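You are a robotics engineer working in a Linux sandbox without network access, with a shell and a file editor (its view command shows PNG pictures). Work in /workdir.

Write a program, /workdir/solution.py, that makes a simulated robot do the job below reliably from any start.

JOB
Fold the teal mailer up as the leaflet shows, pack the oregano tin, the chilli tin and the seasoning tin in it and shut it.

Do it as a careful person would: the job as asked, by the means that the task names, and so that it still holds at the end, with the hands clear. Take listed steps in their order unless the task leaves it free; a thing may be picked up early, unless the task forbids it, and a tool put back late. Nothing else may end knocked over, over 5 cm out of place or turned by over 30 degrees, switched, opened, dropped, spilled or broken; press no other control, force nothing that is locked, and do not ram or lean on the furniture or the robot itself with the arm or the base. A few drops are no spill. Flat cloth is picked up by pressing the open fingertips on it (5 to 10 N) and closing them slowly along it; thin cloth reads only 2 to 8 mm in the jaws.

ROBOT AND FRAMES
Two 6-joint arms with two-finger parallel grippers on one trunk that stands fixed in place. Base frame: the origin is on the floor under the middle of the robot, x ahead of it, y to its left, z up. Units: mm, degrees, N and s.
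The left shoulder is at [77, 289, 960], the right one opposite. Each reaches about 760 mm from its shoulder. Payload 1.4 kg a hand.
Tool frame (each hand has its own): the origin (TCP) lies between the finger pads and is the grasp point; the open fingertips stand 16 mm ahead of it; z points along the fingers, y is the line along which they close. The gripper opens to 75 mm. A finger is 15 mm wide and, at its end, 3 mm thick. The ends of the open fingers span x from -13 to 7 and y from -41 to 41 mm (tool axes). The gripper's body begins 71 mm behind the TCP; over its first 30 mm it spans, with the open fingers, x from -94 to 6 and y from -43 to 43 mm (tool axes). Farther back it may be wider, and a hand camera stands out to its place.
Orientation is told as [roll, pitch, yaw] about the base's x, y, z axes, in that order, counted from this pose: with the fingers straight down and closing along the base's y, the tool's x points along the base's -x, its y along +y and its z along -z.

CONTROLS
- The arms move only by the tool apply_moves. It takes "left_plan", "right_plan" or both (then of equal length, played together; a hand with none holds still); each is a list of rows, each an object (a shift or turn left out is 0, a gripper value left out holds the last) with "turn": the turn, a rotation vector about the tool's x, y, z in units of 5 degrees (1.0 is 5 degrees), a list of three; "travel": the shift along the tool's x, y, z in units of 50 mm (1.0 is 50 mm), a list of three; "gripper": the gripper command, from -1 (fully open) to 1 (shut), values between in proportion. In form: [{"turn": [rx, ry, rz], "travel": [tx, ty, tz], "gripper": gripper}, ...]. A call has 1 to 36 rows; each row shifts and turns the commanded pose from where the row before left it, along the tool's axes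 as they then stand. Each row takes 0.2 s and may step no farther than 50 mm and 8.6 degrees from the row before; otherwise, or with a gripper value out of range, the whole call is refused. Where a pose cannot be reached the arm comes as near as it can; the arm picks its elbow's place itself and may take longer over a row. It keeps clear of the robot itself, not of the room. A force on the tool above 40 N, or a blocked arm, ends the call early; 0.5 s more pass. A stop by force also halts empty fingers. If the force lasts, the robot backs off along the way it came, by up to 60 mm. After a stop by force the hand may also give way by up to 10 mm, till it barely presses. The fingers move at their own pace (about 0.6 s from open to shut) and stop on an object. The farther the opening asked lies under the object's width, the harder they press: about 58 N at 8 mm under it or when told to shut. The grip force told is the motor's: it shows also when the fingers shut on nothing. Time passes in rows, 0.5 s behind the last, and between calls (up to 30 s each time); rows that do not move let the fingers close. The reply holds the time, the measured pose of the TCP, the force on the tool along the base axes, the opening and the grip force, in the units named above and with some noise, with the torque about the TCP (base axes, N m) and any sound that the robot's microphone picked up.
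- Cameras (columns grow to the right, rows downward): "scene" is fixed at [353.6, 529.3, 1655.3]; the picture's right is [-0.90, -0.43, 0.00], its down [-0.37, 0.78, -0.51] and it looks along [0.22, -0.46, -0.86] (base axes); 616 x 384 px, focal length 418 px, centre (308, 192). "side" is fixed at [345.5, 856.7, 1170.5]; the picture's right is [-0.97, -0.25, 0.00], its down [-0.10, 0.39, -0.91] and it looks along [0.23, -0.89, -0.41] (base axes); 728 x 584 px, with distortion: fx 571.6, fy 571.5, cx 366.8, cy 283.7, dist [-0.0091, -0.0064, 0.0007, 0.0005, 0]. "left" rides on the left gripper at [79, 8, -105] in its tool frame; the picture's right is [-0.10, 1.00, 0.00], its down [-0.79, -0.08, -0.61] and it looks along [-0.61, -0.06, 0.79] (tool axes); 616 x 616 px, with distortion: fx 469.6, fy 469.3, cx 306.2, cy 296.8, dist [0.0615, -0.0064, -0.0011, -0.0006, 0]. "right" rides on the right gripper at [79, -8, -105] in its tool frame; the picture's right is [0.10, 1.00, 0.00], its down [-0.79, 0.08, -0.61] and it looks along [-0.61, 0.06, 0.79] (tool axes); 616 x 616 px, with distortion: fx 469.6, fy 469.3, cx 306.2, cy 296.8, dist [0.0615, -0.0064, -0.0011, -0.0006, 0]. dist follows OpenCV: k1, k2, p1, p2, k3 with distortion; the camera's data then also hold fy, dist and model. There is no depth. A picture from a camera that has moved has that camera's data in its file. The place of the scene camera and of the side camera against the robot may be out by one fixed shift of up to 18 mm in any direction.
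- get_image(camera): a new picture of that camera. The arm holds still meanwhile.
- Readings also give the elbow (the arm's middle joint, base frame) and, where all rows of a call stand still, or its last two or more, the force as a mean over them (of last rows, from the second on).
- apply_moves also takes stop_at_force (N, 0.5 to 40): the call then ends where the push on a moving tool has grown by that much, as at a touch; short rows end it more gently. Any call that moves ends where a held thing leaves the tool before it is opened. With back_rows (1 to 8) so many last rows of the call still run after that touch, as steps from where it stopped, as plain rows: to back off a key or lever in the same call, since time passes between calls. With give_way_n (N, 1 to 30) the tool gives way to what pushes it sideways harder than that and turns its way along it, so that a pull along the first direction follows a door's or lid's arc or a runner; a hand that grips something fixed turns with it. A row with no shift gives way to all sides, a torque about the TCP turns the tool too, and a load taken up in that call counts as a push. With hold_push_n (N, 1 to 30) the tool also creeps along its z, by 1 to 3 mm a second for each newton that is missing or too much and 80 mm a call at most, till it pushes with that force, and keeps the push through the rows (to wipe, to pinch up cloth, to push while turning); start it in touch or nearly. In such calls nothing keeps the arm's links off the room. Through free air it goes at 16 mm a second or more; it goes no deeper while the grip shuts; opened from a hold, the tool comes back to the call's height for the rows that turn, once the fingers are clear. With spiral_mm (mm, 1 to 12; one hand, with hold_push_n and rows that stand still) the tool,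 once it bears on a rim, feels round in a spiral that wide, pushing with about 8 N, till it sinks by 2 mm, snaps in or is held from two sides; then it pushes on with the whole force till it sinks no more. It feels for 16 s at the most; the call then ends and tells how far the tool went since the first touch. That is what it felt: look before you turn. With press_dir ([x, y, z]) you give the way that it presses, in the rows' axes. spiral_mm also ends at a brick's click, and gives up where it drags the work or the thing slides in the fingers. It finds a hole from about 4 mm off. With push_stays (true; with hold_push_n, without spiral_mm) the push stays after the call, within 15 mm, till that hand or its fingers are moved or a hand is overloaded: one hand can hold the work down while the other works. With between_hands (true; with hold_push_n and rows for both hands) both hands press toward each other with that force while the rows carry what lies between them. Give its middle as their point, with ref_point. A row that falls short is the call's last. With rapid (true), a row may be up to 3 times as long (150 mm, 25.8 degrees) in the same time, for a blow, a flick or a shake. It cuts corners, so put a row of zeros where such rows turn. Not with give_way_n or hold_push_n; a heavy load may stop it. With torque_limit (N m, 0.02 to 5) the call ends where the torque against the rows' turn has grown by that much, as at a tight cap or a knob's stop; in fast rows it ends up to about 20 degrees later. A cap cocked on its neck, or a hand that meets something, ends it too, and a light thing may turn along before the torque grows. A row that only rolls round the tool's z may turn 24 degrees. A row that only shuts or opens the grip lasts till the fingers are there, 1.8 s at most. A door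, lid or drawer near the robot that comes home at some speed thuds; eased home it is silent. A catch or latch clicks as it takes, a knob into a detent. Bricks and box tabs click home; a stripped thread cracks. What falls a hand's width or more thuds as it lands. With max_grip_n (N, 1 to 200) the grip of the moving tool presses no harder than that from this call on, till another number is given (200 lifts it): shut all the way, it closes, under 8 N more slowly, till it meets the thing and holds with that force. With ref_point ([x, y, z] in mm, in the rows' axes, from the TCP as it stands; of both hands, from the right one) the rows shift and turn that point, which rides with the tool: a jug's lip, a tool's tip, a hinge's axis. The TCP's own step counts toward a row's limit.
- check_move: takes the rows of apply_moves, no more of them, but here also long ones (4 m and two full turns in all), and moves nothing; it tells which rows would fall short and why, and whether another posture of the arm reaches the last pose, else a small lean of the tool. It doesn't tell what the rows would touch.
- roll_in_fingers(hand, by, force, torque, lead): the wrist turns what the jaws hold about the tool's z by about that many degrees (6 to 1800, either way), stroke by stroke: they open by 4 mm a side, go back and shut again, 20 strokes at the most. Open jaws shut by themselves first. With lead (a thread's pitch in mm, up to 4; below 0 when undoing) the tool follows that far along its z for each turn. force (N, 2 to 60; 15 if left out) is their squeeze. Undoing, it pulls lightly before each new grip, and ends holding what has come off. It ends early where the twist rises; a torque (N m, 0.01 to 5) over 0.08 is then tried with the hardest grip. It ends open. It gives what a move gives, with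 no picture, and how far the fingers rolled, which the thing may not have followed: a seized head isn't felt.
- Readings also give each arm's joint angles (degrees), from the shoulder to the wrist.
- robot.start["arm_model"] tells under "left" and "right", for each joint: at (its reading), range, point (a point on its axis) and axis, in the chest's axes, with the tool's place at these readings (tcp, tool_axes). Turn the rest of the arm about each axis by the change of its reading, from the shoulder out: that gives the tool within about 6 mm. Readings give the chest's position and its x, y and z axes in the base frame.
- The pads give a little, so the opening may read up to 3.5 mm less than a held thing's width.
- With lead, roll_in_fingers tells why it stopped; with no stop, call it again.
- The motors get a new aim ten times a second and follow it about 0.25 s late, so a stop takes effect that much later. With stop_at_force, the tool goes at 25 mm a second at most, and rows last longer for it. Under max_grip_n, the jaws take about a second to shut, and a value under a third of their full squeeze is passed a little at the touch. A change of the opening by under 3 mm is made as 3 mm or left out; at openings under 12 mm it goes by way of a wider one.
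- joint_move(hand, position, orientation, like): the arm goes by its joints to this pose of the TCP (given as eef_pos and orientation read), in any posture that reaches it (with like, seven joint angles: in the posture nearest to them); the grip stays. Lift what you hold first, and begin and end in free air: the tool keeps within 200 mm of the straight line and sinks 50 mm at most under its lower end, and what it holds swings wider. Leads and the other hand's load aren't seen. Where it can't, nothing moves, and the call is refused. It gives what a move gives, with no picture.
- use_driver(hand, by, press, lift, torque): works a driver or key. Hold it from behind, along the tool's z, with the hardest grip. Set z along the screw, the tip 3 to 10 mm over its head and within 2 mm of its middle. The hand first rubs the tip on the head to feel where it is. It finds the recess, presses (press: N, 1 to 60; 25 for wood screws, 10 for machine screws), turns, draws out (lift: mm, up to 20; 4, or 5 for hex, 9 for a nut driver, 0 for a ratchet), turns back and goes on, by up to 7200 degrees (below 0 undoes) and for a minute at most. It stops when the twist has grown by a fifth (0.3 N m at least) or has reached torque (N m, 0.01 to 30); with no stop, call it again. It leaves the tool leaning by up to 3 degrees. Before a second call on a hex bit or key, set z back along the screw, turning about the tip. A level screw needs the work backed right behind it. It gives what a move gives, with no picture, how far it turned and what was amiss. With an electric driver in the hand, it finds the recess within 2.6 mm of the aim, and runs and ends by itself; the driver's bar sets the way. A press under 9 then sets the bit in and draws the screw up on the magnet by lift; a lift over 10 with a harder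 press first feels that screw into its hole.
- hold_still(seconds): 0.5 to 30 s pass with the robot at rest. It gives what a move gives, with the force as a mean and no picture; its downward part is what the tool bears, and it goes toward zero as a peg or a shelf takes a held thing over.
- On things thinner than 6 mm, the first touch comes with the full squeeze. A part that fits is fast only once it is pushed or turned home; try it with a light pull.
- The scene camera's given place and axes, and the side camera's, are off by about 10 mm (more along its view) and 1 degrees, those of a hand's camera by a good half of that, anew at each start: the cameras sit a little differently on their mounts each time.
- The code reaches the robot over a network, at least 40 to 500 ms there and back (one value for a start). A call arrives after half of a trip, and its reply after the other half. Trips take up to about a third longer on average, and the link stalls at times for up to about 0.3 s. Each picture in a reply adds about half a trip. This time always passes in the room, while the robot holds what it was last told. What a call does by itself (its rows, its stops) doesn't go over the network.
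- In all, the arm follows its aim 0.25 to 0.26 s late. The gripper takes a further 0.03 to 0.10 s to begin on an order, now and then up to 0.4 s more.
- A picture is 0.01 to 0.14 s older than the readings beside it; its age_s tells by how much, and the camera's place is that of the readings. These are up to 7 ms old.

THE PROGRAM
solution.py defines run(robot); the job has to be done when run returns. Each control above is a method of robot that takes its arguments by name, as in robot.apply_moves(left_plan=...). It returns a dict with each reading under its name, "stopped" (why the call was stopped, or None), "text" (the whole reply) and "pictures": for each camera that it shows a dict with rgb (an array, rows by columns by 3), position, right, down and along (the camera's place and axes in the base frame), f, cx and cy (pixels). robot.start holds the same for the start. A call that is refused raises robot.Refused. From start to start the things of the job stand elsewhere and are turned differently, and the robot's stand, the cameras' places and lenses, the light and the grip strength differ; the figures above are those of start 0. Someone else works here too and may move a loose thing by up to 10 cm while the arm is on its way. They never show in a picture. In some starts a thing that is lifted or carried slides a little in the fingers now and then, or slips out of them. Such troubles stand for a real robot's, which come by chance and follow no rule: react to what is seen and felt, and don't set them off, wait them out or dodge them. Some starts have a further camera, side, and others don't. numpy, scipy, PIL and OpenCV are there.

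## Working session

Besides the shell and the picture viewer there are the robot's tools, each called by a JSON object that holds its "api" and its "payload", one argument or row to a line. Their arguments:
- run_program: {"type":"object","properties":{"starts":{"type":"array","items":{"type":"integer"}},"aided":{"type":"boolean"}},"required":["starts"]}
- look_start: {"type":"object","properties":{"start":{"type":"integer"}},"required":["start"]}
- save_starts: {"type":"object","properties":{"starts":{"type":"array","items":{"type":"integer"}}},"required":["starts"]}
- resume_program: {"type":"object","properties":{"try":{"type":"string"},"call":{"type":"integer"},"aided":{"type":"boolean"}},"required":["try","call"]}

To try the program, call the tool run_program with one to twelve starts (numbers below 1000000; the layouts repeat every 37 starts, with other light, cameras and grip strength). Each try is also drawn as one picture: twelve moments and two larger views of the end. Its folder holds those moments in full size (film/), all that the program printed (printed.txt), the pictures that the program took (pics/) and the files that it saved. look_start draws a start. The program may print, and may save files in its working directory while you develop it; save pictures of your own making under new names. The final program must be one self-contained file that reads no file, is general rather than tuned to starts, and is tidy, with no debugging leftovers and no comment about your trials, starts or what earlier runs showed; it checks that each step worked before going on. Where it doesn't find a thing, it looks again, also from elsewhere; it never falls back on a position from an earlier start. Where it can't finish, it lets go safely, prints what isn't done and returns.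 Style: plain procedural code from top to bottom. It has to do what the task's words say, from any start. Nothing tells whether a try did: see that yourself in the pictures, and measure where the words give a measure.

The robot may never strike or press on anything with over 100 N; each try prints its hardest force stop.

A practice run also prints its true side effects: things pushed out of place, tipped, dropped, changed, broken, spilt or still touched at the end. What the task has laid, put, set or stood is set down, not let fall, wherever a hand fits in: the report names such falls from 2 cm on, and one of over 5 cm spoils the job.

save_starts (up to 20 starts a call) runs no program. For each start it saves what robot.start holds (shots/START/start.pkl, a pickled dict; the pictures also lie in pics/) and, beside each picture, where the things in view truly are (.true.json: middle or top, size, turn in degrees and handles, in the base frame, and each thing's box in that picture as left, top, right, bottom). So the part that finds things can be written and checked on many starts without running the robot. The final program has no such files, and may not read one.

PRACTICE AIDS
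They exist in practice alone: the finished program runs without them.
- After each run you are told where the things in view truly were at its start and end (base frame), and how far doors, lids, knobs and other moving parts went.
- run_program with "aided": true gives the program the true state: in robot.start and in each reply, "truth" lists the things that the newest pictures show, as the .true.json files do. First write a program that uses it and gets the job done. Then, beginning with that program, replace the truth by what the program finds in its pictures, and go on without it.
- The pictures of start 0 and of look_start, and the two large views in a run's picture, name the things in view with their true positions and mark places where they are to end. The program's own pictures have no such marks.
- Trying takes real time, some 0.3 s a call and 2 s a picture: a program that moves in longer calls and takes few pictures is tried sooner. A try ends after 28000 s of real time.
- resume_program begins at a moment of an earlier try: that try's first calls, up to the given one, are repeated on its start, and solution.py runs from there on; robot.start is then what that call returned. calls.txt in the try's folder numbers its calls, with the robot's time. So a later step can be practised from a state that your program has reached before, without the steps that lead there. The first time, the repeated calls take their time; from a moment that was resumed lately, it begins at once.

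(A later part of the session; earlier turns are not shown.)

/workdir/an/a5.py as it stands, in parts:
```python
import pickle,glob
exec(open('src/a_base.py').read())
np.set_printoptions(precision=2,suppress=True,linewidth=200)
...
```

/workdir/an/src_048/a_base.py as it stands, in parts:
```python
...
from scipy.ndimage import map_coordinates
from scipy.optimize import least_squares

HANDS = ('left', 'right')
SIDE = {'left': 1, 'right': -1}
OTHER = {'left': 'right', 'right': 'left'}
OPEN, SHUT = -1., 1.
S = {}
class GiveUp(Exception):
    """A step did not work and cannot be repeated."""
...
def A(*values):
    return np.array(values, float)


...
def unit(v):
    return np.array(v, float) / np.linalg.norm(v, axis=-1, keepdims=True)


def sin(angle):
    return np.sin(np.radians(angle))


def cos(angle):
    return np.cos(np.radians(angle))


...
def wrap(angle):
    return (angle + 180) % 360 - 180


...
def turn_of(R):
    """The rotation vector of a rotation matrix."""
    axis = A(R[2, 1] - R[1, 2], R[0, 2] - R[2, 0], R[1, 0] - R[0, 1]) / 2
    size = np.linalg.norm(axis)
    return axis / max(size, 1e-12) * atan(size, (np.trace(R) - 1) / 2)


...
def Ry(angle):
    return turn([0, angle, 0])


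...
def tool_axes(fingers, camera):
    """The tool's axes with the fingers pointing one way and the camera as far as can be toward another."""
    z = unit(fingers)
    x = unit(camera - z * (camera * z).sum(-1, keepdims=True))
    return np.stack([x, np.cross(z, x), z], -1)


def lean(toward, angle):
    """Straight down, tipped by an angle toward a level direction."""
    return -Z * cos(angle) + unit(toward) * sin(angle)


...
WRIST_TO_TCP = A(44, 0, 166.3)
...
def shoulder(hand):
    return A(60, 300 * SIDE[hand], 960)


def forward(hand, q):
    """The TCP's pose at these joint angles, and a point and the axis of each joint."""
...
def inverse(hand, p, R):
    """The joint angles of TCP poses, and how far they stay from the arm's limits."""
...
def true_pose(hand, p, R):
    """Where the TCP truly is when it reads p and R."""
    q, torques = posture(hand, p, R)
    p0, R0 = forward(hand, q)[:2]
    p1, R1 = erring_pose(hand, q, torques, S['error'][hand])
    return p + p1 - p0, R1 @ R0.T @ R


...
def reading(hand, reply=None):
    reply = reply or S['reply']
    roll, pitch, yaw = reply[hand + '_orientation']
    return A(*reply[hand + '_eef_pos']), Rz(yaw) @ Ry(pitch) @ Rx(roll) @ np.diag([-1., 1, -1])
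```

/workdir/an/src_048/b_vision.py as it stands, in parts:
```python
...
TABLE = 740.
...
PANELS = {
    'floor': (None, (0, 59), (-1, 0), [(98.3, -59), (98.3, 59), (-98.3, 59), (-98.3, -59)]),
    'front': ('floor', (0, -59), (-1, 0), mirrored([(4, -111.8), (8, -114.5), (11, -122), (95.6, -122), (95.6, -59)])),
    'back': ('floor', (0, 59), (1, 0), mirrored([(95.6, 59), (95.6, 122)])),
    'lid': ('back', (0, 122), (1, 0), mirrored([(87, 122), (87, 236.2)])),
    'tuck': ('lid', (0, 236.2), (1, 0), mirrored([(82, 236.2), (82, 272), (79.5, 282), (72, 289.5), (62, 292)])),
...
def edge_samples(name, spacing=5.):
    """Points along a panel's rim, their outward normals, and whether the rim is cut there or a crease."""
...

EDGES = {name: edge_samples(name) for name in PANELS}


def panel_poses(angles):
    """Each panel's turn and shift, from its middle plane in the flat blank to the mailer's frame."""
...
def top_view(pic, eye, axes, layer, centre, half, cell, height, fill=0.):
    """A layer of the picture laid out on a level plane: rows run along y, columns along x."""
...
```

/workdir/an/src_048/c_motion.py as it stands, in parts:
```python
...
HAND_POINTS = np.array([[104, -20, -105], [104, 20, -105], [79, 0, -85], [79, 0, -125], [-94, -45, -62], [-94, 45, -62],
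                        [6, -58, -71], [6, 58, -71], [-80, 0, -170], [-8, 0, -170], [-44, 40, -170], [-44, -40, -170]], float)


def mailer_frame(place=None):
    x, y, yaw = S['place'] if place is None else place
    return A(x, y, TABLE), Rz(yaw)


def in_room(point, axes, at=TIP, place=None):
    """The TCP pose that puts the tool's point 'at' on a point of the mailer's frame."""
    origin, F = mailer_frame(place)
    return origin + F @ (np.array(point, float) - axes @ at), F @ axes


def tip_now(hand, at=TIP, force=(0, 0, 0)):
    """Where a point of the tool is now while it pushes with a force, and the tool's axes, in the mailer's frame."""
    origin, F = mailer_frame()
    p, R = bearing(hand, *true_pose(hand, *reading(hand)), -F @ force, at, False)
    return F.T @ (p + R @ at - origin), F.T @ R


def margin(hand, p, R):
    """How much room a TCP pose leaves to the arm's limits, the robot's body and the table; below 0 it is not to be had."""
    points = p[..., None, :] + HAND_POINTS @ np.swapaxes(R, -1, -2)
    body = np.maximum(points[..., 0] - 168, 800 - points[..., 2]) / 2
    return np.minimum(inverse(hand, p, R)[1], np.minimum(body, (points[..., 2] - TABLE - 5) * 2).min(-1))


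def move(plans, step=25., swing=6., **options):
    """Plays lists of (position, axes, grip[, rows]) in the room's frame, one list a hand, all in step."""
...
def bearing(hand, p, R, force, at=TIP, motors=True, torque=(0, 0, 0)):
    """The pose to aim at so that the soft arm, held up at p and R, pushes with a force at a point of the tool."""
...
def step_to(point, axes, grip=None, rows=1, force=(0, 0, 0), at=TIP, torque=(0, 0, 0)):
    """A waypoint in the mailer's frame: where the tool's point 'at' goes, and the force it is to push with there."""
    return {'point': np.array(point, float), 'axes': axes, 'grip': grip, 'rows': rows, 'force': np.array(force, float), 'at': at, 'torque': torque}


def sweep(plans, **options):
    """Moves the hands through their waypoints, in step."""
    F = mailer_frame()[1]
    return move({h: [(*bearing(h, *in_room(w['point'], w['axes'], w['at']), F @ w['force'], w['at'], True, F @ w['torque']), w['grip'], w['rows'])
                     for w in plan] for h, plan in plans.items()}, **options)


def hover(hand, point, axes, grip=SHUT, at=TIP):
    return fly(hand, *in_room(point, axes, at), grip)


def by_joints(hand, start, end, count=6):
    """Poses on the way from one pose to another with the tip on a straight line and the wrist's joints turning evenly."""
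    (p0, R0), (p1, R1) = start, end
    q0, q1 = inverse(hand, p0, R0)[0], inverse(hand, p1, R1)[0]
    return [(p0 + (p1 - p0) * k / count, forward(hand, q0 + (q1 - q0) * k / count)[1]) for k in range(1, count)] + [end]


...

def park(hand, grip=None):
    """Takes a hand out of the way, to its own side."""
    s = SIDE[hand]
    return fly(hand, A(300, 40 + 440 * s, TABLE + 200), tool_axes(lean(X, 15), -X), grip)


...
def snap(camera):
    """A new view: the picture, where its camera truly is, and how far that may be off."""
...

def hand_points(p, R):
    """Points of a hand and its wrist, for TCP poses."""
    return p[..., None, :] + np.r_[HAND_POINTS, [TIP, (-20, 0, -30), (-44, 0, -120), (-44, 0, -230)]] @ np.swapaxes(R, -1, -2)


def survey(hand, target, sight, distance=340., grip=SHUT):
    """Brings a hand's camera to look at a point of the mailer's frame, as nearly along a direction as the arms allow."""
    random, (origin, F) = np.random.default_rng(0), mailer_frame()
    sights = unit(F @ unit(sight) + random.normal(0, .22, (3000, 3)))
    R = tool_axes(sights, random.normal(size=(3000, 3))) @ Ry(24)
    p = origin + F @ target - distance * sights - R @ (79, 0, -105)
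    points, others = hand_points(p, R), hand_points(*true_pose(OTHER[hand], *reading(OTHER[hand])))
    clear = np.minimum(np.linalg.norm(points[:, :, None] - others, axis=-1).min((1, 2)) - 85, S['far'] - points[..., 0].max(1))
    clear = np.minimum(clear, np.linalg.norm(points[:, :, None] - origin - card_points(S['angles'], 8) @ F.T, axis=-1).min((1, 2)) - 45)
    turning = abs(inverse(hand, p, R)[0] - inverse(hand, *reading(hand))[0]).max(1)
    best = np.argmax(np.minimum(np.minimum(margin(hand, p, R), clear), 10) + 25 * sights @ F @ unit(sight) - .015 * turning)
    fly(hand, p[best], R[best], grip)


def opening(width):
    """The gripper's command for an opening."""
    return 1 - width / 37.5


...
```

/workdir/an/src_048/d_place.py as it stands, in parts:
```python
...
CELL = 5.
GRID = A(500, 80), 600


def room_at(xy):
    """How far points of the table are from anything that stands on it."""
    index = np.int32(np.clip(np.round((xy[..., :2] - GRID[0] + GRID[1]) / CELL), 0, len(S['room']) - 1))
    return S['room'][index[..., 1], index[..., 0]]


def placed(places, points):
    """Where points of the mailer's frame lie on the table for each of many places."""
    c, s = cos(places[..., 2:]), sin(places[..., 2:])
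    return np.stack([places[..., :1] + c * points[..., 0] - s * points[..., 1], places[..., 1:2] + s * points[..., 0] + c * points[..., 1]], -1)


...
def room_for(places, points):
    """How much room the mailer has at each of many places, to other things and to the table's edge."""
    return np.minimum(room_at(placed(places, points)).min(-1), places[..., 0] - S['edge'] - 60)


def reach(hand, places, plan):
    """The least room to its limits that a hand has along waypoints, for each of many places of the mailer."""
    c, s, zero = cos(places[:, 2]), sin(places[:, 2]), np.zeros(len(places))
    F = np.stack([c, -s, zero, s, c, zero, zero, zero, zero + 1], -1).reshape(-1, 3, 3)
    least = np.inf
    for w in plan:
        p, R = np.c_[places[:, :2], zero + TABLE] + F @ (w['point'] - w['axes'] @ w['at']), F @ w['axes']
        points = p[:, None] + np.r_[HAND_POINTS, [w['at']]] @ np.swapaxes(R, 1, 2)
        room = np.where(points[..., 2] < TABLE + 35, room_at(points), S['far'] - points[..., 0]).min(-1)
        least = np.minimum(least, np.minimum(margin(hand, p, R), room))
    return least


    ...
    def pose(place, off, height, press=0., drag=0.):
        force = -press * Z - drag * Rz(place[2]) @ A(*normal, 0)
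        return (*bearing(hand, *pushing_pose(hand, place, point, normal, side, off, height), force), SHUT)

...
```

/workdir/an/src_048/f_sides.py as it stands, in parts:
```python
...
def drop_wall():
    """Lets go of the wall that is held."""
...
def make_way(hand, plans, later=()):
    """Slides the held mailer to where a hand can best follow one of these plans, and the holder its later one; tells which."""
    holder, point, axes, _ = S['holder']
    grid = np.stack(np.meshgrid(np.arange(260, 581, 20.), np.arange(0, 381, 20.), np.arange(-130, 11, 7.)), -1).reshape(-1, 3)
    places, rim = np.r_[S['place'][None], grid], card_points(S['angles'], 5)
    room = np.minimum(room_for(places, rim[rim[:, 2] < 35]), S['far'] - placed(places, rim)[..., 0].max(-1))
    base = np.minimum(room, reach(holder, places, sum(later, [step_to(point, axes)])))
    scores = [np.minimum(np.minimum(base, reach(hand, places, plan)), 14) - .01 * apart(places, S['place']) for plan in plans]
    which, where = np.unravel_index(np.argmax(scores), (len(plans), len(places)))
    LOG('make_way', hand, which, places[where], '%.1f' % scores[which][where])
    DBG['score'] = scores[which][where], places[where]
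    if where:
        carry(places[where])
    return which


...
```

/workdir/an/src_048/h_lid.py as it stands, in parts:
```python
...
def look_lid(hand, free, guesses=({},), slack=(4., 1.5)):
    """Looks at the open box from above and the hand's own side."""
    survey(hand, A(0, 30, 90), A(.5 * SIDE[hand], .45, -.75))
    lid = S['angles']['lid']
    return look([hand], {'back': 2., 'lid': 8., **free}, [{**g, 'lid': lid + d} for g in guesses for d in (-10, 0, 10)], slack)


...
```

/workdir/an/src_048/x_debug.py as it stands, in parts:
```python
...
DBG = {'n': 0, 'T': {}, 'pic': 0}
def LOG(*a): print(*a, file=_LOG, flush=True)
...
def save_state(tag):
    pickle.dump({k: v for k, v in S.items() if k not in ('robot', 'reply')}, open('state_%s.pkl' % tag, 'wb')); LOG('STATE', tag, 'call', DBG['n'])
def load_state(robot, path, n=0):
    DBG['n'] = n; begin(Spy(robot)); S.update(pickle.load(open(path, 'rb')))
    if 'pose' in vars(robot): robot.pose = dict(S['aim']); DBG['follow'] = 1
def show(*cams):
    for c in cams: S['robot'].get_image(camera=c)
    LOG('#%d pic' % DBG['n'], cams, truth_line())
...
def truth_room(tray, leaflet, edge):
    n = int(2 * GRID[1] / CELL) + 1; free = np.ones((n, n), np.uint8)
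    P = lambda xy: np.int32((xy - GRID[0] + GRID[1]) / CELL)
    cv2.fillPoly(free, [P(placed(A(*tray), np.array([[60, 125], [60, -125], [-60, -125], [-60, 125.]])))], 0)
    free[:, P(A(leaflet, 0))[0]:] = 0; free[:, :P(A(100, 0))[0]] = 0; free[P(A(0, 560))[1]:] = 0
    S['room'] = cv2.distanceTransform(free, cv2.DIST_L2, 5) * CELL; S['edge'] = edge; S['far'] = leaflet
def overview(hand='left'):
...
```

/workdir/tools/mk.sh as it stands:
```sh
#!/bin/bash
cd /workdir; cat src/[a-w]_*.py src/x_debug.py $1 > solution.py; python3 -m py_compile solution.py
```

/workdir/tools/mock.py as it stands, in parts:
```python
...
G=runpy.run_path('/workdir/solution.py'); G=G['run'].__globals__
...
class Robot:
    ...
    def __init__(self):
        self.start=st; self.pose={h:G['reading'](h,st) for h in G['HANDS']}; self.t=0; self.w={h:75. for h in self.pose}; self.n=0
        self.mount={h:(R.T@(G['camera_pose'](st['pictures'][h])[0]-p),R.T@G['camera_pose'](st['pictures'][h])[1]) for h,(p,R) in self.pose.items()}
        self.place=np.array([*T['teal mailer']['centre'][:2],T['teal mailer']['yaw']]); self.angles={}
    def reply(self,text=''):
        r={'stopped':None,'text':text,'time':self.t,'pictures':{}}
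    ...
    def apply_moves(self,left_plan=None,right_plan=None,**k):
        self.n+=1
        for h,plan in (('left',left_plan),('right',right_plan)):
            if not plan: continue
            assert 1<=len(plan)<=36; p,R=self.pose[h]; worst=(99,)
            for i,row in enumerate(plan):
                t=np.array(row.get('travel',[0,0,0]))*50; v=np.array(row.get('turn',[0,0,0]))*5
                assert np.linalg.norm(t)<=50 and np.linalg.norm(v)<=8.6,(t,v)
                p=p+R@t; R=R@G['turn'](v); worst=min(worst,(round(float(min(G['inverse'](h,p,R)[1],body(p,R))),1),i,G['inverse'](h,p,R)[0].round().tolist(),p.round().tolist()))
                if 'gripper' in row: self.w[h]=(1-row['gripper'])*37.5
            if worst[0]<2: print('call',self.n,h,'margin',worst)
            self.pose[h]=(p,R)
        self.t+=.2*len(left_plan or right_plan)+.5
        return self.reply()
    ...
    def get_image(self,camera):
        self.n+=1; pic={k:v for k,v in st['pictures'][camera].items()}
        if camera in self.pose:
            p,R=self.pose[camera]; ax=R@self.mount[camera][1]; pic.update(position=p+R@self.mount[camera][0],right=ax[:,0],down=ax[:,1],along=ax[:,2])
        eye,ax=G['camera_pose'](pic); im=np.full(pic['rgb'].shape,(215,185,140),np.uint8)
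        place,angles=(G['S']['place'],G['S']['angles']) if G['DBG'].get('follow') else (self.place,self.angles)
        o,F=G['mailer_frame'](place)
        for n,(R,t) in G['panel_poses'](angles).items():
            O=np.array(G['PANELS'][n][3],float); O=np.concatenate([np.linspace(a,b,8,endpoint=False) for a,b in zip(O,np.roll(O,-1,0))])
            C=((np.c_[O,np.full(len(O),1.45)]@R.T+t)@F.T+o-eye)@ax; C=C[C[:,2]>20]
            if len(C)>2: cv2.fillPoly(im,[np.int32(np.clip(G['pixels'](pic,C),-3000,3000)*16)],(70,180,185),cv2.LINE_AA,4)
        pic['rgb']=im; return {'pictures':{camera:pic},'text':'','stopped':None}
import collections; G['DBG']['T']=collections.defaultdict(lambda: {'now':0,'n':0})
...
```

View /workdir/view/a.png

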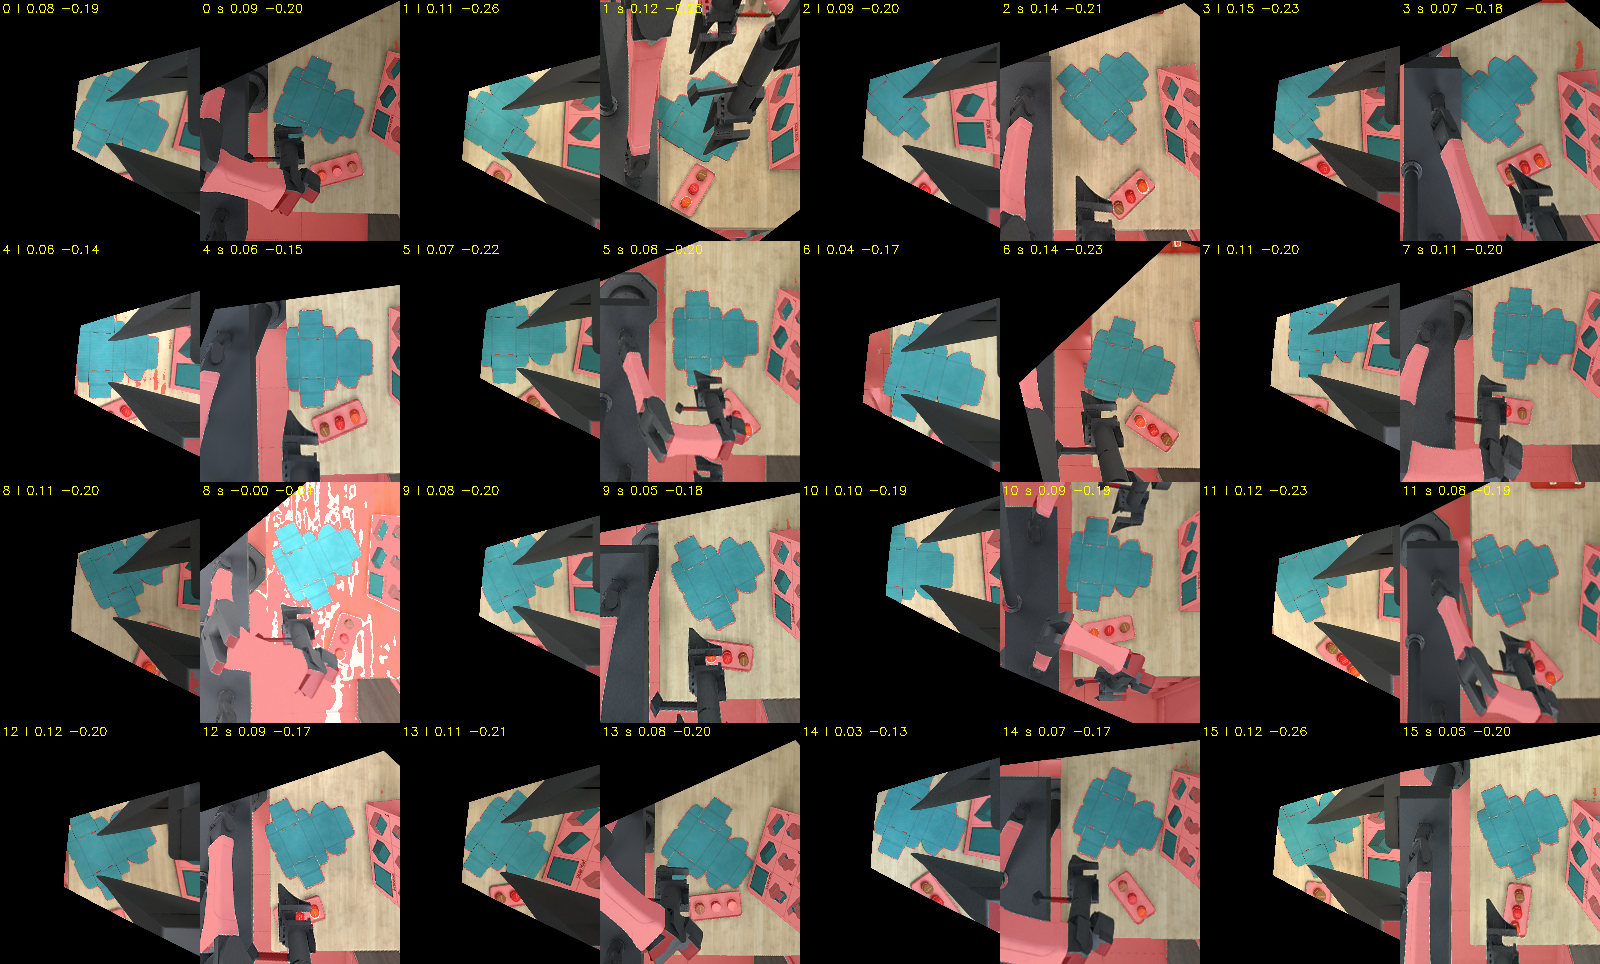

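```bash
cd /workdir && python3 - <<'E'
import re
def sub(path, old, new):
    s=open(path).read(); assert s.count(old)==1,(path,old,s.count(old)); open(path,'w').write(s.replace(old,new))
def cut(path, start, end, new):
    s=open(path).read(); i=s.index(start); j=s.index(end,i) if end else len(s); open(path,'w').write(s[:i]+new+s[j:])
sub('src/a_base.py','from scipy.optimize import least_squares\n','from scipy.optimize import least_squares\nfrom scipy.spatial import cKDTree\n')
open('src/b_vision.py','a').write('''


# name: (hue, its spread, saturation)
TINS = {'oregano tin': (125, 36, .4), 'chilli tin': (356, 19, .4), 'seasoning tin': (27, 17, .75)}


def match_tin(view, name, centre, reach):
    """Where a disc of a tin's size and colour stands out best from what lies round it, and by how much."""
    pic, eye, axes, _ = view
    hue, saturation, value = cv2.split(cv2.cvtColor(cv2.GaussianBlur(np.float32(pic['rgb']), (0, 0), .8), cv2.COLOR_RGB2HSV))
    own, spread, full = TINS[name]
    layer = np.clip((spread - abs(wrap(hue - own))) / 6, 0, 1) * np.clip(saturation / full, 0, 1) * np.clip(value / 25 - 1, 0, 1)
    for cell, half, band, height in ((3., reach, 13, 0), (1., 14, 5, 9)):
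        x, y = np.meshgrid(*[np.arange(-48, 48.1, cell)] * 2)
        smear = height * (centre - eye[:2]) / (eye[2] - TABLE - 12)
        along = np.clip((x * smear[0] + y * smear[1]) / (smear @ smear + 1e-6), -1, 1)
        out = np.hypot(x - along * smear[0], y - along * smear[1]) - (23.5 if height else 26)
        inside, ring = (out < 0) & (out > -band), (out > 0) & (out < band)
        evidence = top_view(pic, eye, axes, layer, centre, half + 48, cell, TABLE + 12)
        score = cv2.matchTemplate(evidence, np.float32(inside / inside.sum() - ring / ring.sum()), cv2.TM_CCORR)
        centre = centre + A(*np.unravel_index(score.argmax(), score.shape)[::-1]) * cell - half
    return centre, score.max()
''')
cut('src/c_motion.py','def by_joints(','def park(','''def arm_balls(hand, p, R, width):
    """Centres and radii of balls that cover a hand and its forearm, for TCP poses."""
    local = np.array([(x, s * (width / 2 + thick), z, 3) for s in (-1, 1) for x, thick, z in FINGER] + HAND_BALLS)
    q = inverse(hand, p, R)[0][..., None]
    ahead, pitch = X * cos(q[..., 0, :]) - Y * sin(q[..., 0, :]) * SIDE[hand], q[..., 1:4, :].sum(-2) - 90
    elbow = shoulder(hand) + ahead * (20 + 264 * sin(q[..., 1, :])) + Z * 264 * cos(q[..., 1, :])
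    wrist = p - R @ WRIST_TO_TCP - 74 * (ahead * cos(pitch) - Z * sin(pitch))
    forearm = wrist[..., None, :] + (elbow - wrist)[..., None, :] * np.linspace(0, 1, 5)[:, None]
    return np.concatenate([p[..., None, :] + local[:, :3] @ np.swapaxes(R, -1, -2), forearm], -2), np.r_[local[:, 3], [42] * 5]


def clearance(hand, p, R, width=None):
    """How far an arm stays, at TCP poses, from the mailer, from other things, from the other arm and from its own limits."""
    other, (origin, F) = OTHER[hand], mailer_frame()
    balls, radii = arm_balls(hand, p, R, S['reply'][hand + '_width'] if width is None else width)
    card = cKDTree(np.concatenate([FACES[name] @ turned.T + shift for name, (turned, shift) in panel_poses(S['angles']).items()]))
    things = np.minimum(np.maximum(room_at(balls), balls[..., 2] - TABLE - 25), room_at(balls, False))
    gaps = np.minimum(card.query((balls - origin) @ F)[0], things)
    for centre, radius in zip(*arm_balls(other, *true_pose(other, *reading(other)), S['reply'][other + '_width'])):
        gaps = np.minimum(gaps, np.linalg.norm(balls - centre, axis=-1) - radius - 25)
    return np.minimum((gaps - radii).min(-1), 2.5 * margin(hand, p, R))


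def flight(hand, p, R):
    """Poses on a clear way to a pose: off the start, across with the wrist's joints turning evenly, and onto the goal."""
    p0, R0 = true_pose(hand, *S['aim'][hand])
    q0, q1 = inverse(hand, p0, R0)[0], inverse(hand, p, R)[0]
    count = int(max(np.linalg.norm(p - p0) / 25, abs(q1 - q0).max() / 6)) + 2
    turns = np.array([R0] * 6 + [forward(hand, q)[1] for q in np.linspace(q0, q1, count)[1:-1]] + [R] * 6)
    random = np.random.default_rng(0)
    for tries, size in ((1, 0), (150, 45), (300, 110)):
        off, onto = random.normal(size=(2, tries, 3)) * size + size * Z
        ways = np.concatenate([np.linspace(p0 + 0 * off, p0 + off, 6, axis=1), np.linspace(p0 + off, p + onto, count, axis=1)[:, 1:-1],
                               np.linspace(p + onto, p + 0 * onto, 6, axis=1)], 1)
        clear = clearance(hand, ways, turns)
        gone = np.cumsum(np.linalg.norm(np.diff(ways, axis=1, prepend=ways[:, :1]), axis=-1), 1)
        wanted = np.minimum(np.minimum(clear[:, :1] + .15 * gone, clear[:, -1:] + .15 * (gone[:, -1:] - gone)) - 2, 18)
        lack = (wanted - clear).max(1).clip(0)
        best = np.argmin(lack + .01 * gone[:, -1])
        if lack[best] < 3:
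            break
    LOG('   fly', hand, 'size', size, 'lack %.0f' % lack[best], 'ends', clear[best, [0, -1]]) if size or clear[best, -1] < 5 else 0
    return list(zip(ways[best], turns))[5:None if size else -5]


def fly(hand, p, R, grip=None):
    """Goes to a pose through free air, once more from where the hand reads if it did not get there."""
    for _ in range(3):
        move({hand: [(*pose, grip) for pose in flight(hand, p, R)]}, step=40., swing=8.3)
        S['aim'][hand], aim = reading(hand), S['aim'][hand]
        there, axes = true_pose(hand, *reading(hand))
        if np.linalg.norm(there - p) < 12 and np.linalg.norm(turn_of(axes.T @ R)) < 4:
            S['aim'][hand] = aim
            return True
    return False


''')
sub('src/c_motion.py','''[-44, -40, -170]], float)
''','''[-44, -40, -170]], float)
# A finger's rim as x, thickness and z; and balls round the gripper's body, its motor and its camera as x, y, z and radius.
FINGER = [(0, 0, 14), (-4, 1, 0), (4, 4, -14), (-24, 4, -14), (4, 8, -38), (-43, 8, -38), (-68, 11, -54)]
HAND_BALLS = [(x, y, -77, 15) for x in (-81, -44, -7) for y in (-32, 0, 32)] + [(-44, 0, z, 33) for z in (-115, -155, -195)] \\
    + [(20, 0, -130, 9), (50, 0, -125, 9), (89, 0, -118, 26)]
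''')
cut('src/c_motion.py','def hand_points(','def opening(','''def survey(hand, target, sight, distance=340., grip=SHUT):
    """Brings a hand's camera to look at a point of the room, as nearly along a direction as the arms allow."""
    random = np.random.default_rng(0)
    sights = unit(unit(sight) + random.normal(0, .22, (3000, 3)))
    R = tool_axes(sights, random.normal(size=(3000, 3))) @ Ry(24)
    p = target - distance * random.uniform(.85, 1.15, (3000, 1)) * sights - R @ (79, 0, -105)
    turning = abs(inverse(hand, p, R)[0] - inverse(hand, *reading(hand))[0]).max(1)
    best = np.argmax(.5 * np.minimum(clearance(hand, p, R), 30) + 25 * sights @ unit(sight) - .015 * turning)
    fly(hand, p[best], R[best], grip)


''')
sub('src/b_vision.py','''EDGES = {name: edge_samples(name) for name in PANELS}
''','''def face_samples(name):
    """Points all over a panel."""
    outline = np.float32(PANELS[name][3])
    low, high = outline.min(0), outline.max(0)
    inner = [(x, y, 0) for x in np.arange(low[0] + 3, high[0], 7.) for y in np.arange(low[1] + 3, high[1], 7.)
             if cv2.pointPolygonTest(outline, (float(x), float(y)), False) > 0]
    return np.r_[inner, EDGES[name][0]]


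EDGES = {name: edge_samples(name) for name in PANELS}
FACES = {name: face_samples(name) for name in PANELS}
''')
cut('src/d_place.py','def room_at(','def placed(','''def room_at(points, low=True):
    """How far points are, seen from above, from anything on the table or, where they are not low, from anything tall."""
    index = np.int32(np.clip(np.round((points[..., :2] - GRID[0] + GRID[1]) / CELL), 0, len(CELLS) - 1))
    return S['room'][np.where(low, 0, 1), index[..., 1], index[..., 0]]


def set_room(taken, tall):
    S['room'] = np.array([cv2.distanceTransform(np.uint8(~layer), cv2.DIST_L2, 5) * CELL for layer in (taken, tall)])


def map_room(views):
    """Maps the table's near edge and what stands on the table: all that has not the colour of the table round the blank."""
    outline = cKDTree(placed(S['place'], np.concatenate(list(FACES.values())))).query(CELLS)[0]
    bare = seen = 0
    for own in views.values():
        tints, clear = [], []
        for pic, eye, axes, _ in own:
            rgb = cv2.GaussianBlur(np.float32(pic['rgb']), (0, 0), 1.5) + 1
            laid = lambda layer: top_view(pic, eye, axes, layer, *GRID, CELL, TABLE)
            tints.append(laid(np.log(rgb[..., ::2] / rgb[..., 1:2])))
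            clear.append((laid(1 - pic['robot']) > .99) & (np.linalg.norm(CELLS - eye[:2], axis=-1) < 2.2 * (eye[2] - TABLE)))
        tints, clear = np.array(tints), np.array(clear)
        table = np.median(tints[clear & (outline > 15) & (outline < 60) & (CELLS[..., 0] > S['place'][0])], 0)
        bare = bare + (clear & (np.linalg.norm(tints - table, axis=-1) < .55 * np.linalg.norm(table))).sum(0)
        seen = seen + clear.sum(0)
    free = bare > .4 * seen
    x, known = CELLS[0, :, 0], (seen > 0) & (outline > 15) & (abs(CELLS[..., 1] - 150) < 400)
    S['edge'] = x[(x < S['place'][0]) & ((free & known).sum(0) < .5 * known.sum(0) + 2)].max()
    taken = cv2.morphologyEx(np.uint8(~free & (outline > 15) & (x > S['edge'] + 15)), cv2.MORPH_OPEN, np.ones((4, 4), np.uint8)) > 0
    tall = taken & (x > S['place'][0] + 120)
    for spot in S['tins'].values():
        tall &= np.linalg.norm(CELLS - spot, axis=-1) > 100
    set_room(taken, tall)


''')
sub('src/d_place.py','GRID = A(500, 80), 600\n','GRID = A(500, 80), 600\nCELLS = GRID[0] + np.dstack(np.meshgrid(*[np.arange(-GRID[1], GRID[1] + 1, CELL)] * 2))\n')
sub('src/d_place.py','room_at(placed(places, points)).min(-1)','room_at(placed(places, points), points[:, 2] < 35).min(-1)')
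sub('src/d_place.py',"room = np.where(points[..., 2] < TABLE + 35, room_at(points), S['far'] - points[..., 0]).min(-1)","room = room_at(points, points[..., 2] < TABLE + 35).min(-1)")
sub('src/f_sides.py',"""    room = np.minimum(room_for(places, rim[rim[:, 2] < 35]), S['far'] - placed(places, rim)[..., 0].max(-1))
    base = np.minimum(room, reach""","""    base = np.minimum(room_for(places, rim), reach""")
sub('src/h_lid.py',"    survey(hand, A(0, 30, 90), A(.5 * SIDE[hand], .45, -.75))\n","    origin, F = mailer_frame()\n    survey(hand, origin + F @ (0, 30, 90), F @ (.5 * SIDE[hand], .45, -.75))\n")
sub('src/x_debug.py',"""free[:, P(A(leaflet, 0))[0]:] = 0; free[:, :P(A(100, 0))[0]] = 0; free[P(A(0, 560))[1]:] = 0
    S['room'] = cv2.distanceTransform(free, cv2.DIST_L2, 5) * CELL; S['edge'] = edge; S['far'] = leaflet""","""free[:, P(A(leaflet, 0))[0]:] = 0; free[P(A(0, 560))[1]:] = 0
    set_room(free == 0, CELLS[..., 0] > leaflet); S['edge'] = edge""")
E
cat > src/g_tins.py <<'E'


# ---------------------------------------------------------------- the tins

BERTHS = dict(zip(TINS, (A(-50, 10), A(0, -10), A(50, 10))))
PAD = A(-2, 0, 7)
SLANT = 17


def spot_tin(view, name, near, reach):
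    """Notes where a view shows a tin; tells whether it does."""
    spot, score = match_tin(view, name, A(*near), reach)
    LOG('#%d tin' % DBG['n'], name, spot, '%.2f' % score, 'true', DBG['T'].get(name, {}).get('centre'))
    if score > .24:
        S['tins'][name] = spot
    return score > .24


def search_tin(name):
    """Looks for a tin where it was last seen, in the box and then all over the right half of the table."""
    for spot in [S['tins'].get(name, A(480, -180)), S['place'][:2], A(450, -60), A(400, -280), A(620, -180), A(330, -100), A(560, -330)]:
        for sight in (A(.1, .1, -1), A(.6, .2, -1)):
            survey('right', A(*spot, TABLE), sight, grip=None)
            if spot_tin(snap('right'), name, spot, 240):
                return
    raise GiveUp('the %s is not to be found' % name)


def tin_grasp(name):
    """The best way to take a tin by its sides: the point for the pads, the tool's axes and its slant."""
    spot = S['tins'][name]
    point = A(*spot, TABLE + 13 + 4 * (room_at(spot) < 5))
    around, slant = (a.reshape(-1, 1) for a in np.meshgrid(np.arange(0, 360, 6), (-5, 5, SLANT, 24, 30, 35, 39, 42)))
    camera = X * cos(around) + Y * sin(around)
    R = tool_axes(-Z * cos(slant) - camera * sin(slant), camera)
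    p = point - R @ PAD
    score = np.minimum(np.minimum(inverse('right', p, R)[1], inverse('right', p + 45 * (Z - R[..., 2]), R)[1]), 12)
    score = np.minimum(score, clearance('right', p + 30 * Z, R, 62) + 5)
    for other in set(S['tins']) - {name}:
        for side in (-33, 33):
            score = np.minimum(score, np.linalg.norm(spot + side * R[:, :2, 1] - S['tins'][other], axis=1) - 20)
    best = np.argmax(score - .12 * abs(slant[:, 0] - SLANT) + .5 * camera @ unit(shoulder('right') - point))
    LOG('grasp', name, point, around[best], slant[best], '%.1f' % score[best])
    return point, R[best], slant[best, 0]


def settle(hand, p, R):
    """Goes to a pose, and makes up for what the joints' friction leaves over; gives the pose that was aimed at."""
    aim = p
    for _ in range(3):
        move({hand: [(aim, R, None, 2)]}, step=15.)
        miss = p - true_pose(hand, *reading(hand))[0]
        if np.linalg.norm(miss) < 2:
            break
        aim = aim + np.clip(.8 * miss, -6, 6)
    return aim


def take_tin(name):
    """Takes a tin once two looks on the way agree on its place; gives the hand's slant, or None if it holds nothing."""
    point, R, slant = tin_grasp(name)
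    for back in (45, 20):
        (fly if back > 20 else lambda hand, *pose: move({hand: [pose]}))('right', point - R @ PAD + back * (Z - R[:, 2]), R, opening(64))
        if not spot_tin(snap('right'), name, point[:2], 150):
            search_tin(name)
            return None
        if np.linalg.norm(S['tins'][name] - point[:2]) > 12:
            return None
        point[:2] = S['tins'][name]
    aim = settle('right', point - R @ PAD + 20 * Z, R)
    move({'right': [(aim - 20 * Z, R, None, 3)]})
    move({'right': [(aim - 20 * Z, R, SHUT, 7)]}, max_grip_n=30)
    show('side')
    move({'right': [(aim + 25 * Z, R, None if holds_tin() else opening(64), 4)]})
    return slant if holds_tin() else None


def holds_tin():
    return 38 < S['reply']['right_width'] < 51


def packing_step(name, height):
    return step_to((*BERTHS[name], height), tool_axes(lean(-X, SLANT), X), at=PAD)


def put_tin(name, slant):
    """Sets the held tin down on the floor of the box."""
    tilt, w = abs(slant - SLANT), packing_step(name, 105)
    hover('right', w['point'], w['axes'], None, PAD)
    if holds_tin():
        p, R = in_room((*BERTHS[name], 7 + 23.5 * sin(tilt) + 9 * cos(tilt)), w['axes'], PAD)
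        aim = settle('right', p + 24 * Z, R) - 24 * Z
        move({'right': [(*bearing('right', aim, R, -2 * Z), None, 5)]})
        show('side')
        move({'right': [(aim, R, opening(57), 5)]})
        sweep({'right': [w]})
    S['tins'][name] = placed(S['place'], BERTHS[name][None])[0]
    if not spot_tin(snap('right'), name, S['tins'][name], 150):
        search_tin(name)


def packed(name, slack):
    """Whether a tin lies near enough to its berth."""
    return np.linalg.norm(S['tins'][name] - placed(S['place'], BERTHS[name][None])[0]) < slack


def pack():
    """Packs the three tins, one after the other."""
    park('left')
    make_way('right', [[packing_step(name, height) for name in TINS for height in (16, 105)]])
    drop_wall()
    look_lid('right', {})
    for name in TINS:
        if name not in S['tins']:
            search_tin(name)
        for attempt in range(8):
            slant = take_tin(name)
            if slant is not None:
                put_tin(name, slant)
                if packed(name, 9 + attempt):
                    break
        else:
            raise GiveUp('the %s cannot be packed' % name)
    move({'right': [(*true_pose('right', *S['aim']['right']), None)]}, max_grip_n=200)
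E
cat > exp/e30.py <<'E'


def run(robot):
    load_state(robot, '/workdir/runs/041_start12/state_d.pkl', 353); truth_room((390, -296, -73), 720, 245)
    S['rest'] = reading('right'); S['tins'] = {}
    S['angles'].update(back=89, lid=-24)
    pack(); show('side'); save_state('a')
E
tools/mk.sh exp/e30.py; cat tools/mk.sh tools/lg2.sh
python3 - <<'E'
s=open('/workdir/tools/mock.py').read()
s=s.replace("        pic['rgb']=im;","""        for n,col in zip(G['TINS'],((40,160,60),(200,40,45),(240,140,40))):
            c=np.array(self.tins[n]); a=np.linspace(0,6.28,24); O=np.concatenate([np.c_[c[0]+23.5*np.cos(a),c[1]+23.5*np.sin(a),0*a+z] for z in (744,762)]); C=(O-eye)@ax
            if (C[:,2]>20).all() and (abs(C[:,:2])<1.2*C[:,2:]).all(): cv2.fillConvexPoly(im,cv2.convexHull(np.int32(G['pixels'](pic,C))),col)
        pic['rgb']=im;""")
s=s.replace("self.angles={}\n","self.angles={}; self.tins={n:T[n]['centre'][:2] for n in G['TINS']}\n",1)
s=s.replace("""        self.t+=.2*len""","""        p,R=G['true_pose']('right',*self.pose['right'])
        for n,c in self.tins.items():
            pad=p+R@G['PAD']
            if getattr(self,'held',None)==n or (np.linalg.norm(pad[:2]-c)<8 and pad[2]<765):
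                self.held=n if self.w['right']<50 else None
                if self.held: self.w['right']=45; self.tins[n]=pad[:2]
        self.t+=.2*len""")
open('/workdir/tools/mock.py','w').write(s)
E
time python3 tools/mock.py 12; cut -c1-170 /tmp/mock/log.txt | grep -v '^#[0-9]* t[0-9]'
```

```text
#!/bin/bash
cd /workdir; cat src/[a-w]_*.py src/x_debug.py $1 > solution.py; python3 -m py_compile solution.py
#!/bin/bash
/workdir/tools/lg.sh $1 2>/dev/null | sed -E 's/ aim \[[^]]*\]//; s/(be|fe|in|out|top)[RL][=~][-0-9]* //g' | cut -c1-230
call 23 right margin (-1.7, 13, [-0.0, -9.0, 142.0, 28.0, 96.0, 22.0], [295.0, -304.0, 854.0])
call 25 right margin (0.2, 0, [-1.0, -4.0, 145.0, 21.0, 96.0, 21.0], [299.0, -308.0, 830.0])
call 32 right margin (-1.3, 5, [-4.0, -8.0, 142.0, 27.0, 89.0, -5.0], [299.0, -317.0, 854.0])
call 34 right margin (-1.1, 0, [-4.0, -5.0, 145.0, 20.0, 89.0, -4.0], [299.0, -316.0, 830.0])
call 36 right margin (1.1, 0, [-4.0, 3.0, 148.0, 9.0, 89.0, -4.0], [304.0, -316.0, 797.0])
call 41 right margin (-2.8, 3, [-4.0, -9.0, 143.0, 27.0, 89.0, -4.0], [296.0, -316.0, 854.0])
call 43 right margin (-2.0, 0, [-4.0, -5.0, 146.0, 20.0, 89.0, -4.0], [297.0, -316.0, 830.0])
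call 45 right margin (0.9, 0, [-4.0, 3.0, 148.0, 9.0, 89.0, -4.0], [303.0, -316.0, 797.0])
call 50 right margin (-2.8, 3, [-4.0, -9.0, 143.0, 27.0, 88.0, -5.0], [296.0, -317.0, 854.0])
call 52 right margin (-1.8, 0, [-4.0, -5.0, 146.0, 20.0, 89.0, -5.0], [298.0, -316.0, 830.0])
call 54 right margin (1.1, 0, [-4.0, 3.0, 148.0, 9.0, 89.0, -4.0], [304.0, -316.0, 797.0])
call 59 right margin (-2.8, 3, [-4.0, -9.0, 143.0, 27.0, 89.0, -4.0], [296.0, -316.0, 854.0])
call 61 right margin (-2.0, 0, [-4.0, -5.0, 146.0, 20.0, 89.0, -4.0], [297.0, -316.0, 830.0])
call 63 right margin (0.9, 0, [-4.0, 3.0, 148.0, 9.0, 89.0, -4.0], [303.0, -316.0, 797.0])
call 68 right margin (-2.8, 3, [-4.0, -9.0, 143.0, 27.0, 88.0, -5.0], [296.0, -317.0, 854.0])
call 70 right margin (-1.8, 0, [-4.0, -5.0, 146.0, 20.0, 89.0, -5.0], [298.0, -316.0, 830.0])
call 72 right margin (1.1, 0, [-4.0, 3.0, 148.0, 9.0, 89.0, -4.0], [304.0, -316.0, 797.0])
call 77 right margin (-2.8, 3, [-4.0, -9.0, 143.0, 27.0, 89.0, -4.0], [296.0, -316.0, 854.0])
call 79 right margin (-2.0, 0, [-4.0, -5.0, 146.0, 20.0, 89.0, -4.0], [297.0, -316.0, 830.0])
call 81 right margin (0.9, 0, [-4.0, 3.0, 148.0, 9.0, 89.0, -4.0], [303.0, -316.0, 797.0])
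call 86 right margin (-2.8, 3, [-4.0, -9.0, 143.0, 27.0, 88.0, -5.0], [296.0, -317.0, 854.0])
call 88 right margin (-1.8, 0, [-4.0, -5.0, 146.0, 20.0, 89.0, -5.0], [298.0, -316.0, 830.0])
call 90 right margin (1.1, 0, [-4.0, 3.0, 148.0, 9.0, 89.0, -4.0], [304.0, -316.0, 797.0])
make_way right 0 [360.  60. -81.] 13.1
#361 look 15/216 moved [-2.9  0.1  0.2] sd [2.  1.6 0.9] back=89(1.7) lid=-26(2.5) | 
#363 tin oregano tin [ 226. -434.] 0.00 true None
#365 tin oregano tin [490.  48.] 0.00 true None
#367 tin oregano tin [433.5 214.8] 0.01 true None
#369 tin oregano tin [454.5 -79.2] 0.01 true None
#371 tin oregano tin [527. -19.] 0.00 true None
#373 tin oregano tin [578. -13.] 0.02 true None
#375 tin oregano tin [ 307. -307.] 0.90 true None
grasp oregano tin [ 307. -307.  757.] [156] [17] 12.0
   fly right size 0 lack 0 ends [43.1 -4.6]
#377 tin oregano tin [ 309. -312.] 0.84 true None
#379 tin oregano tin [ 312. -312.] 0.76 true None
#383 pic ('side',) 
grasp oregano tin [ 312. -312.  757.] [180] [17] 12.0
   fly right size 0 lack 0 ends [16.7 -4.1]
#386 tin oregano tin [ 307. -311.] 0.87 true None
#388 tin oregano tin [ 309. -311.] 0.73 true None
#392 pic ('side',) 
grasp oregano tin [ 309. -311.  757.] [180] [17] 12.0
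   fly right size 0 lack 0 ends [ 8.6 -7.8]
#395 tin oregano tin [ 306. -311.] 0.85 true None
#397 tin oregano tin [ 309. -312.] 0.71 true None
#401 pic ('side',) 
grasp oregano tin [ 309. -312.  757.] [180] [17] 12.0
   fly right size 0 lack 0 ends [ 8.6 -7.8]
#404 tin oregano tin [ 307. -311.] 0.86 true None
#406 tin oregano tin [ 309. -311.] 0.73 true None
#410 pic ('side',) 
grasp oregano tin [ 309. -311.  757.] [180] [17] 12.0
   fly right size 0 lack 0 ends [ 8.6 -7.8]
#413 tin oregano tin [ 306. -311.] 0.85 true None
#415 tin oregano tin [ 309. -312.] 0.71 true None
#419 pic ('side',) 
grasp oregano tin [ 309. -312.  757.] [180] [17] 12.0
   fly right size 0 lack 0 ends [ 8.6 -7.8]
#422 tin oregano tin [ 307. -311.] 0.86 true None
#424 tin oregano tin [ 309. -311.] 0.73 true None
#428 pic ('side',) 
grasp oregano tin [ 309. -311.  757.] [180] [17] 12.0
   fly right size 0 lack 0 ends [ 8.6 -7.8]
#431 tin oregano tin [ 306. -311.] 0.85 true None
#433 tin oregano tin [ 309. -312.] 0.71 true None
#437 pic ('side',) 
grasp oregano tin [ 309. -312.  757.] [180] [17] 12.0
   fly right size 0 lack 0 ends [ 8.6 -7.8]
#440 tin oregano tin [ 307. -311.] 0.86 true None
#442 tin oregano tin [ 309. -311.] 0.73 true None
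#446 pic ('side',) Traceback (most recent call last):
  File "/workdir/tools/mock.py", line 70, in <module>
    r=Robot(); G['run'](r); print('sim time',r.t,'calls',r.n)
               ~~~~~~~~^^^
  File "/workdir/solution.py", line 1600, in run
    pack(); show('side'); save_state('a')
    ~~~~^^
  File "/workdir/solution.py", line 1358, in pack
    raise GiveUp('the %s cannot be packed' % name)
<run_path>.GiveUp: the oregano tin cannot be packed

real	0m7.418s
user	0m6.924s
sys	0m0.275s
```

```bash
cd /workdir && cat > tools/ed.py <<'E'
def sub(path, old, new):
    path='/workdir/'+path; s=open(path).read(); assert s.count(old)==1,(path,old,s.count(old)); open(path,'w').write(s.replace(old,new))
def cut(path, start, end, new):
    path='/workdir/'+path; s=open(path).read(); i=s.index(start); j=s.index(end,i) if end else len(s); open(path,'w').write(s[:i]+new+s[j:])
E
python3 - <<'E'
exec(open('/workdir/tools/ed.py').read())
sub('src/g_tins.py',"inverse('right', p + 45 * (Z - R[..., 2]), R)[1]), 12)","margin('right', p + 45 * (Z - R[..., 2]), R)), 12)")
cut('src/g_tins.py',"    for spot in [S['tins'].get","    raise GiveUp('the %s is not","""    for sight in (A(.1, 0, -1), A(.6, .2, -1)):
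        for spot in [S['tins'].get(name, A(430, -220)), A(600, -180), A(450, -40), S['place'][:2], A(360, -280), A(560, -330)]:
            survey('right', A(*spot, TABLE), sight, 380., None)
            if spot_tin(snap('right'), name, spot, 240):
                return
""")
sub('tools/mock.py',"eye,ax=G['camera_pose'](pic); im=","eye,ax=G['camera_pose'](pic)\n        if camera in self.pose and G['DBG'].get('follow'): eye,ax=G['mounted']({'mount':self.mount[camera]},G['true_pose'](camera,p,R),G['S']['error'][camera])\n        im=")
E
tools/mk.sh exp/e30.py; time python3 tools/mock.py 12 | tail; cut -c1-170 /tmp/mock/log.txt | grep -v '^#[0-9]* t[0-9]' | head -40
```

```text
sim time 91.1 calls 65
make_way right 0 [360.  60. -81.] 13.1
#361 look 128/211 moved [0.3 1.1 0. ] sd [1.6 1.2 0.3] back=91(0.5) lid=-26(0.9) | 
#363 tin oregano tin [ 315. -320.] 0.72 true None
grasp oregano tin [ 315. -320.  757.] [138] [17] 12.0
#365 tin oregano tin [ 318. -321.] 0.89 true None
#367 tin oregano tin [ 319. -321.] 0.86 true None
#371 pic ('side',) 
   fly right size 45 lack 0 ends [26.7 34.6]
#377 pic ('side',) 
#380 tin oregano tin [351.7 101.6] 0.89 true None
#382 tin chilli tin [ 390. -297.] 0.91 true None
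grasp chilli tin [ 390. -297.  757.] [180] [17] 12.0
#384 tin chilli tin [ 393. -296.] 0.88 true None
#386 tin chilli tin [ 393. -296.] 0.85 true None
#390 pic ('side',) 
#395 pic ('side',) 
#398 tin chilli tin [339.8  50.1] 0.89 true None
#400 tin seasoning tin [ 466. -274.] 0.47 true None
grasp seasoning tin [ 466. -274.  757.] [186] [17] 12.0
#402 tin seasoning tin [ 467. -273.] 0.46 true None
#404 tin seasoning tin [ 469. -273.] 0.44 true None
#408 pic ('side',) 
#413 pic ('side',) 
#416 tin seasoning tin [367.5   3.9] 0.88 true None
#418 pic ('side',) 
STATE a call 418
real	0m4.849s
user	0m4.770s
sys	0m0.186s
```

{"api": "resume_program", "payload": {
  "try": "041_start12",
  "call": 353,
  "aided": true
}}

```text
start 12: the program ran to its end; ended at 787 s after 72 calls; force stops 0; side effects: none; picture: runs/049_start12/film.png
truly, at the start (base frame, mm): teal mailer middle [379.0, 58.0, 741.0], turned -66.0 degrees; oregano tin middle [316.0, -319.0, 753.0], turned -66.0 degrees; teal mailer inside top [383.0, 60.0, 743.0], turned -66.0 degrees; chilli tin middle [390.0, -296.0, 753.0], turned -83.0 degrees; seasoning tin middle [465.0, -273.0, 753.0], turned -69.0 degrees; teal mailer front wall middle [297.0, 21.0, 741.0], turned to 0.0 degrees (shut 90.0, open 0.0); teal mailer left front ear middle [248.0, 132.0, 741.0], turned to -0.0 degrees (shut 90.0, open 0.0); teal mailer left outer wall middle [326.0, 177.0, 741.0], turned to -0.0 degrees (shut 90.0, open 0.0); teal mailer right front ear middle [348.0, -89.0, 741.0], turned to -0.0 degrees (shut 90.0, open 0.0); teal mailer left wall top middle [312.0, 209.0, 741.0], turned to 0.0 degrees (shut 90.0, open 0.0); narrow packing tray middle [390.0, -296.0, 745.0], turned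 -73.0 degrees; teal mailer right outer wall middle [433.0, -60.0, 741.0], turned to -0.0 degrees (shut 90.0, open 0.0); teal mailer back wall middle [462.0, 96.0, 741.0], turned to -0.0 degrees (shut 90.0, open 0.0); teal mailer left inner wall middle [297.0, 240.0, 741.0], turned to 0.0 degrees (shut 90.0, open 0.0); teal mailer left back ear middle [411.0, 206.0, 741.0], turned to 0.0 degrees (shut 90.0, open 0.0); teal mailer right wall top middle [447.0, -92.0, 741.0], turned to 0.0 degrees (shut 90.0, open 0.0)
truly, at the end (base frame, mm): teal mailer middle [366.0, 58.0, 741.0], turned -82.0 degrees; oregano tin middle [362.0, 104.0, 752.0], turned 82.0 degrees; teal mailer inside top [370.0, 59.0, 743.0], turned -82.0 degrees; chilli tin middle [353.0, 50.0, 752.0], turned 18.0 degrees; seasoning tin middle [382.0, 5.0, 752.0], turned 25.0 degrees; teal mailer right wall top middle [380.0, -36.0, 805.0], turned to 79.1 degrees (shut 90.0, open 0.0); teal mailer right inner wall middle [380.0, -32.0, 775.0], turned to 100.1 degrees (shut 90.0, open 0.0); teal mailer right outer wall middle [381.0, -39.0, 773.0], turned to 89.7 degrees (shut 90.0, open 0.0); teal mailer right back ear middle [413.0, -31.0, 772.0], turned to 89.5 degrees (shut 90.0, open 0.0); teal mailer lid middle [448.0, 70.0, 857.0], turned to -22.8 degrees (shut 90.0, open 0.0); teal mailer right lid wing middle [465.0, -39.0, 858.0], turned to -0.3 degrees (shut 90.0, open 0.0); teal mailer back wall middle [425.0, 67.0, 773.0], turned to 89.2 degrees (shut 90.0, open 0.0); teal mailer front wall middle [308.0, 50.0, 773.0], turned to 89.3 degrees (shut 90.0, open 0.0); teal mailer tuck flap middle [483.0, 75.0, 935.0], turned to -1.1 degrees (shut 90.0, open 0.0); teal mailer left wall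 top middle [353.0, 152.0, 805.0], turned to 80.3 degrees (shut 90.0, open 0.0); teal mailer left inner wall middle [353.0, 149.0, 775.0], turned to 98.9 degrees (shut 90.0, open 0.0)
truly, parts that move: teal mailer front wall turns from 90 (shut) to 0 (open) degrees: 0 at the start, 0 to 142.3 on the way, 89.3 at the end; teal mailer left front ear turns from 90 (shut) to 0 (open) degrees: -0 at the start, -16.9 to 163.9 on the way, 89.5 at the end; teal mailer left outer wall turns from 90 (shut) to 0 (open) degrees: -0 at the start, -0 to 90.4 on the way, 89.6 at the end; teal mailer right front ear turns from 90 (shut) to 0 (open) degrees: -0 at the start, -16.9 to 155.1 on the way, 89.5 at the end; teal mailer left wall top turns from 90 (shut) to 0 (open) degrees: 0 at the start, 0 to 99.4 on the way, 80.3 at the end; teal mailer right outer wall turns from 90 (shut) to 0 (open) degrees: -0 at the start, -0 to 90.4 on the way, 89.7 at the end; teal mailer back wall turns from 90 (shut) to 0 (open) degrees: -0 at the start, -0 to 146.9 on the way, 89.2 at the end; teal mailer left inner wall turns from 90 (shut) to 0 (open) degrees: 0 at the start, 0 to 108.7 on the way, 98.9 at the end
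```

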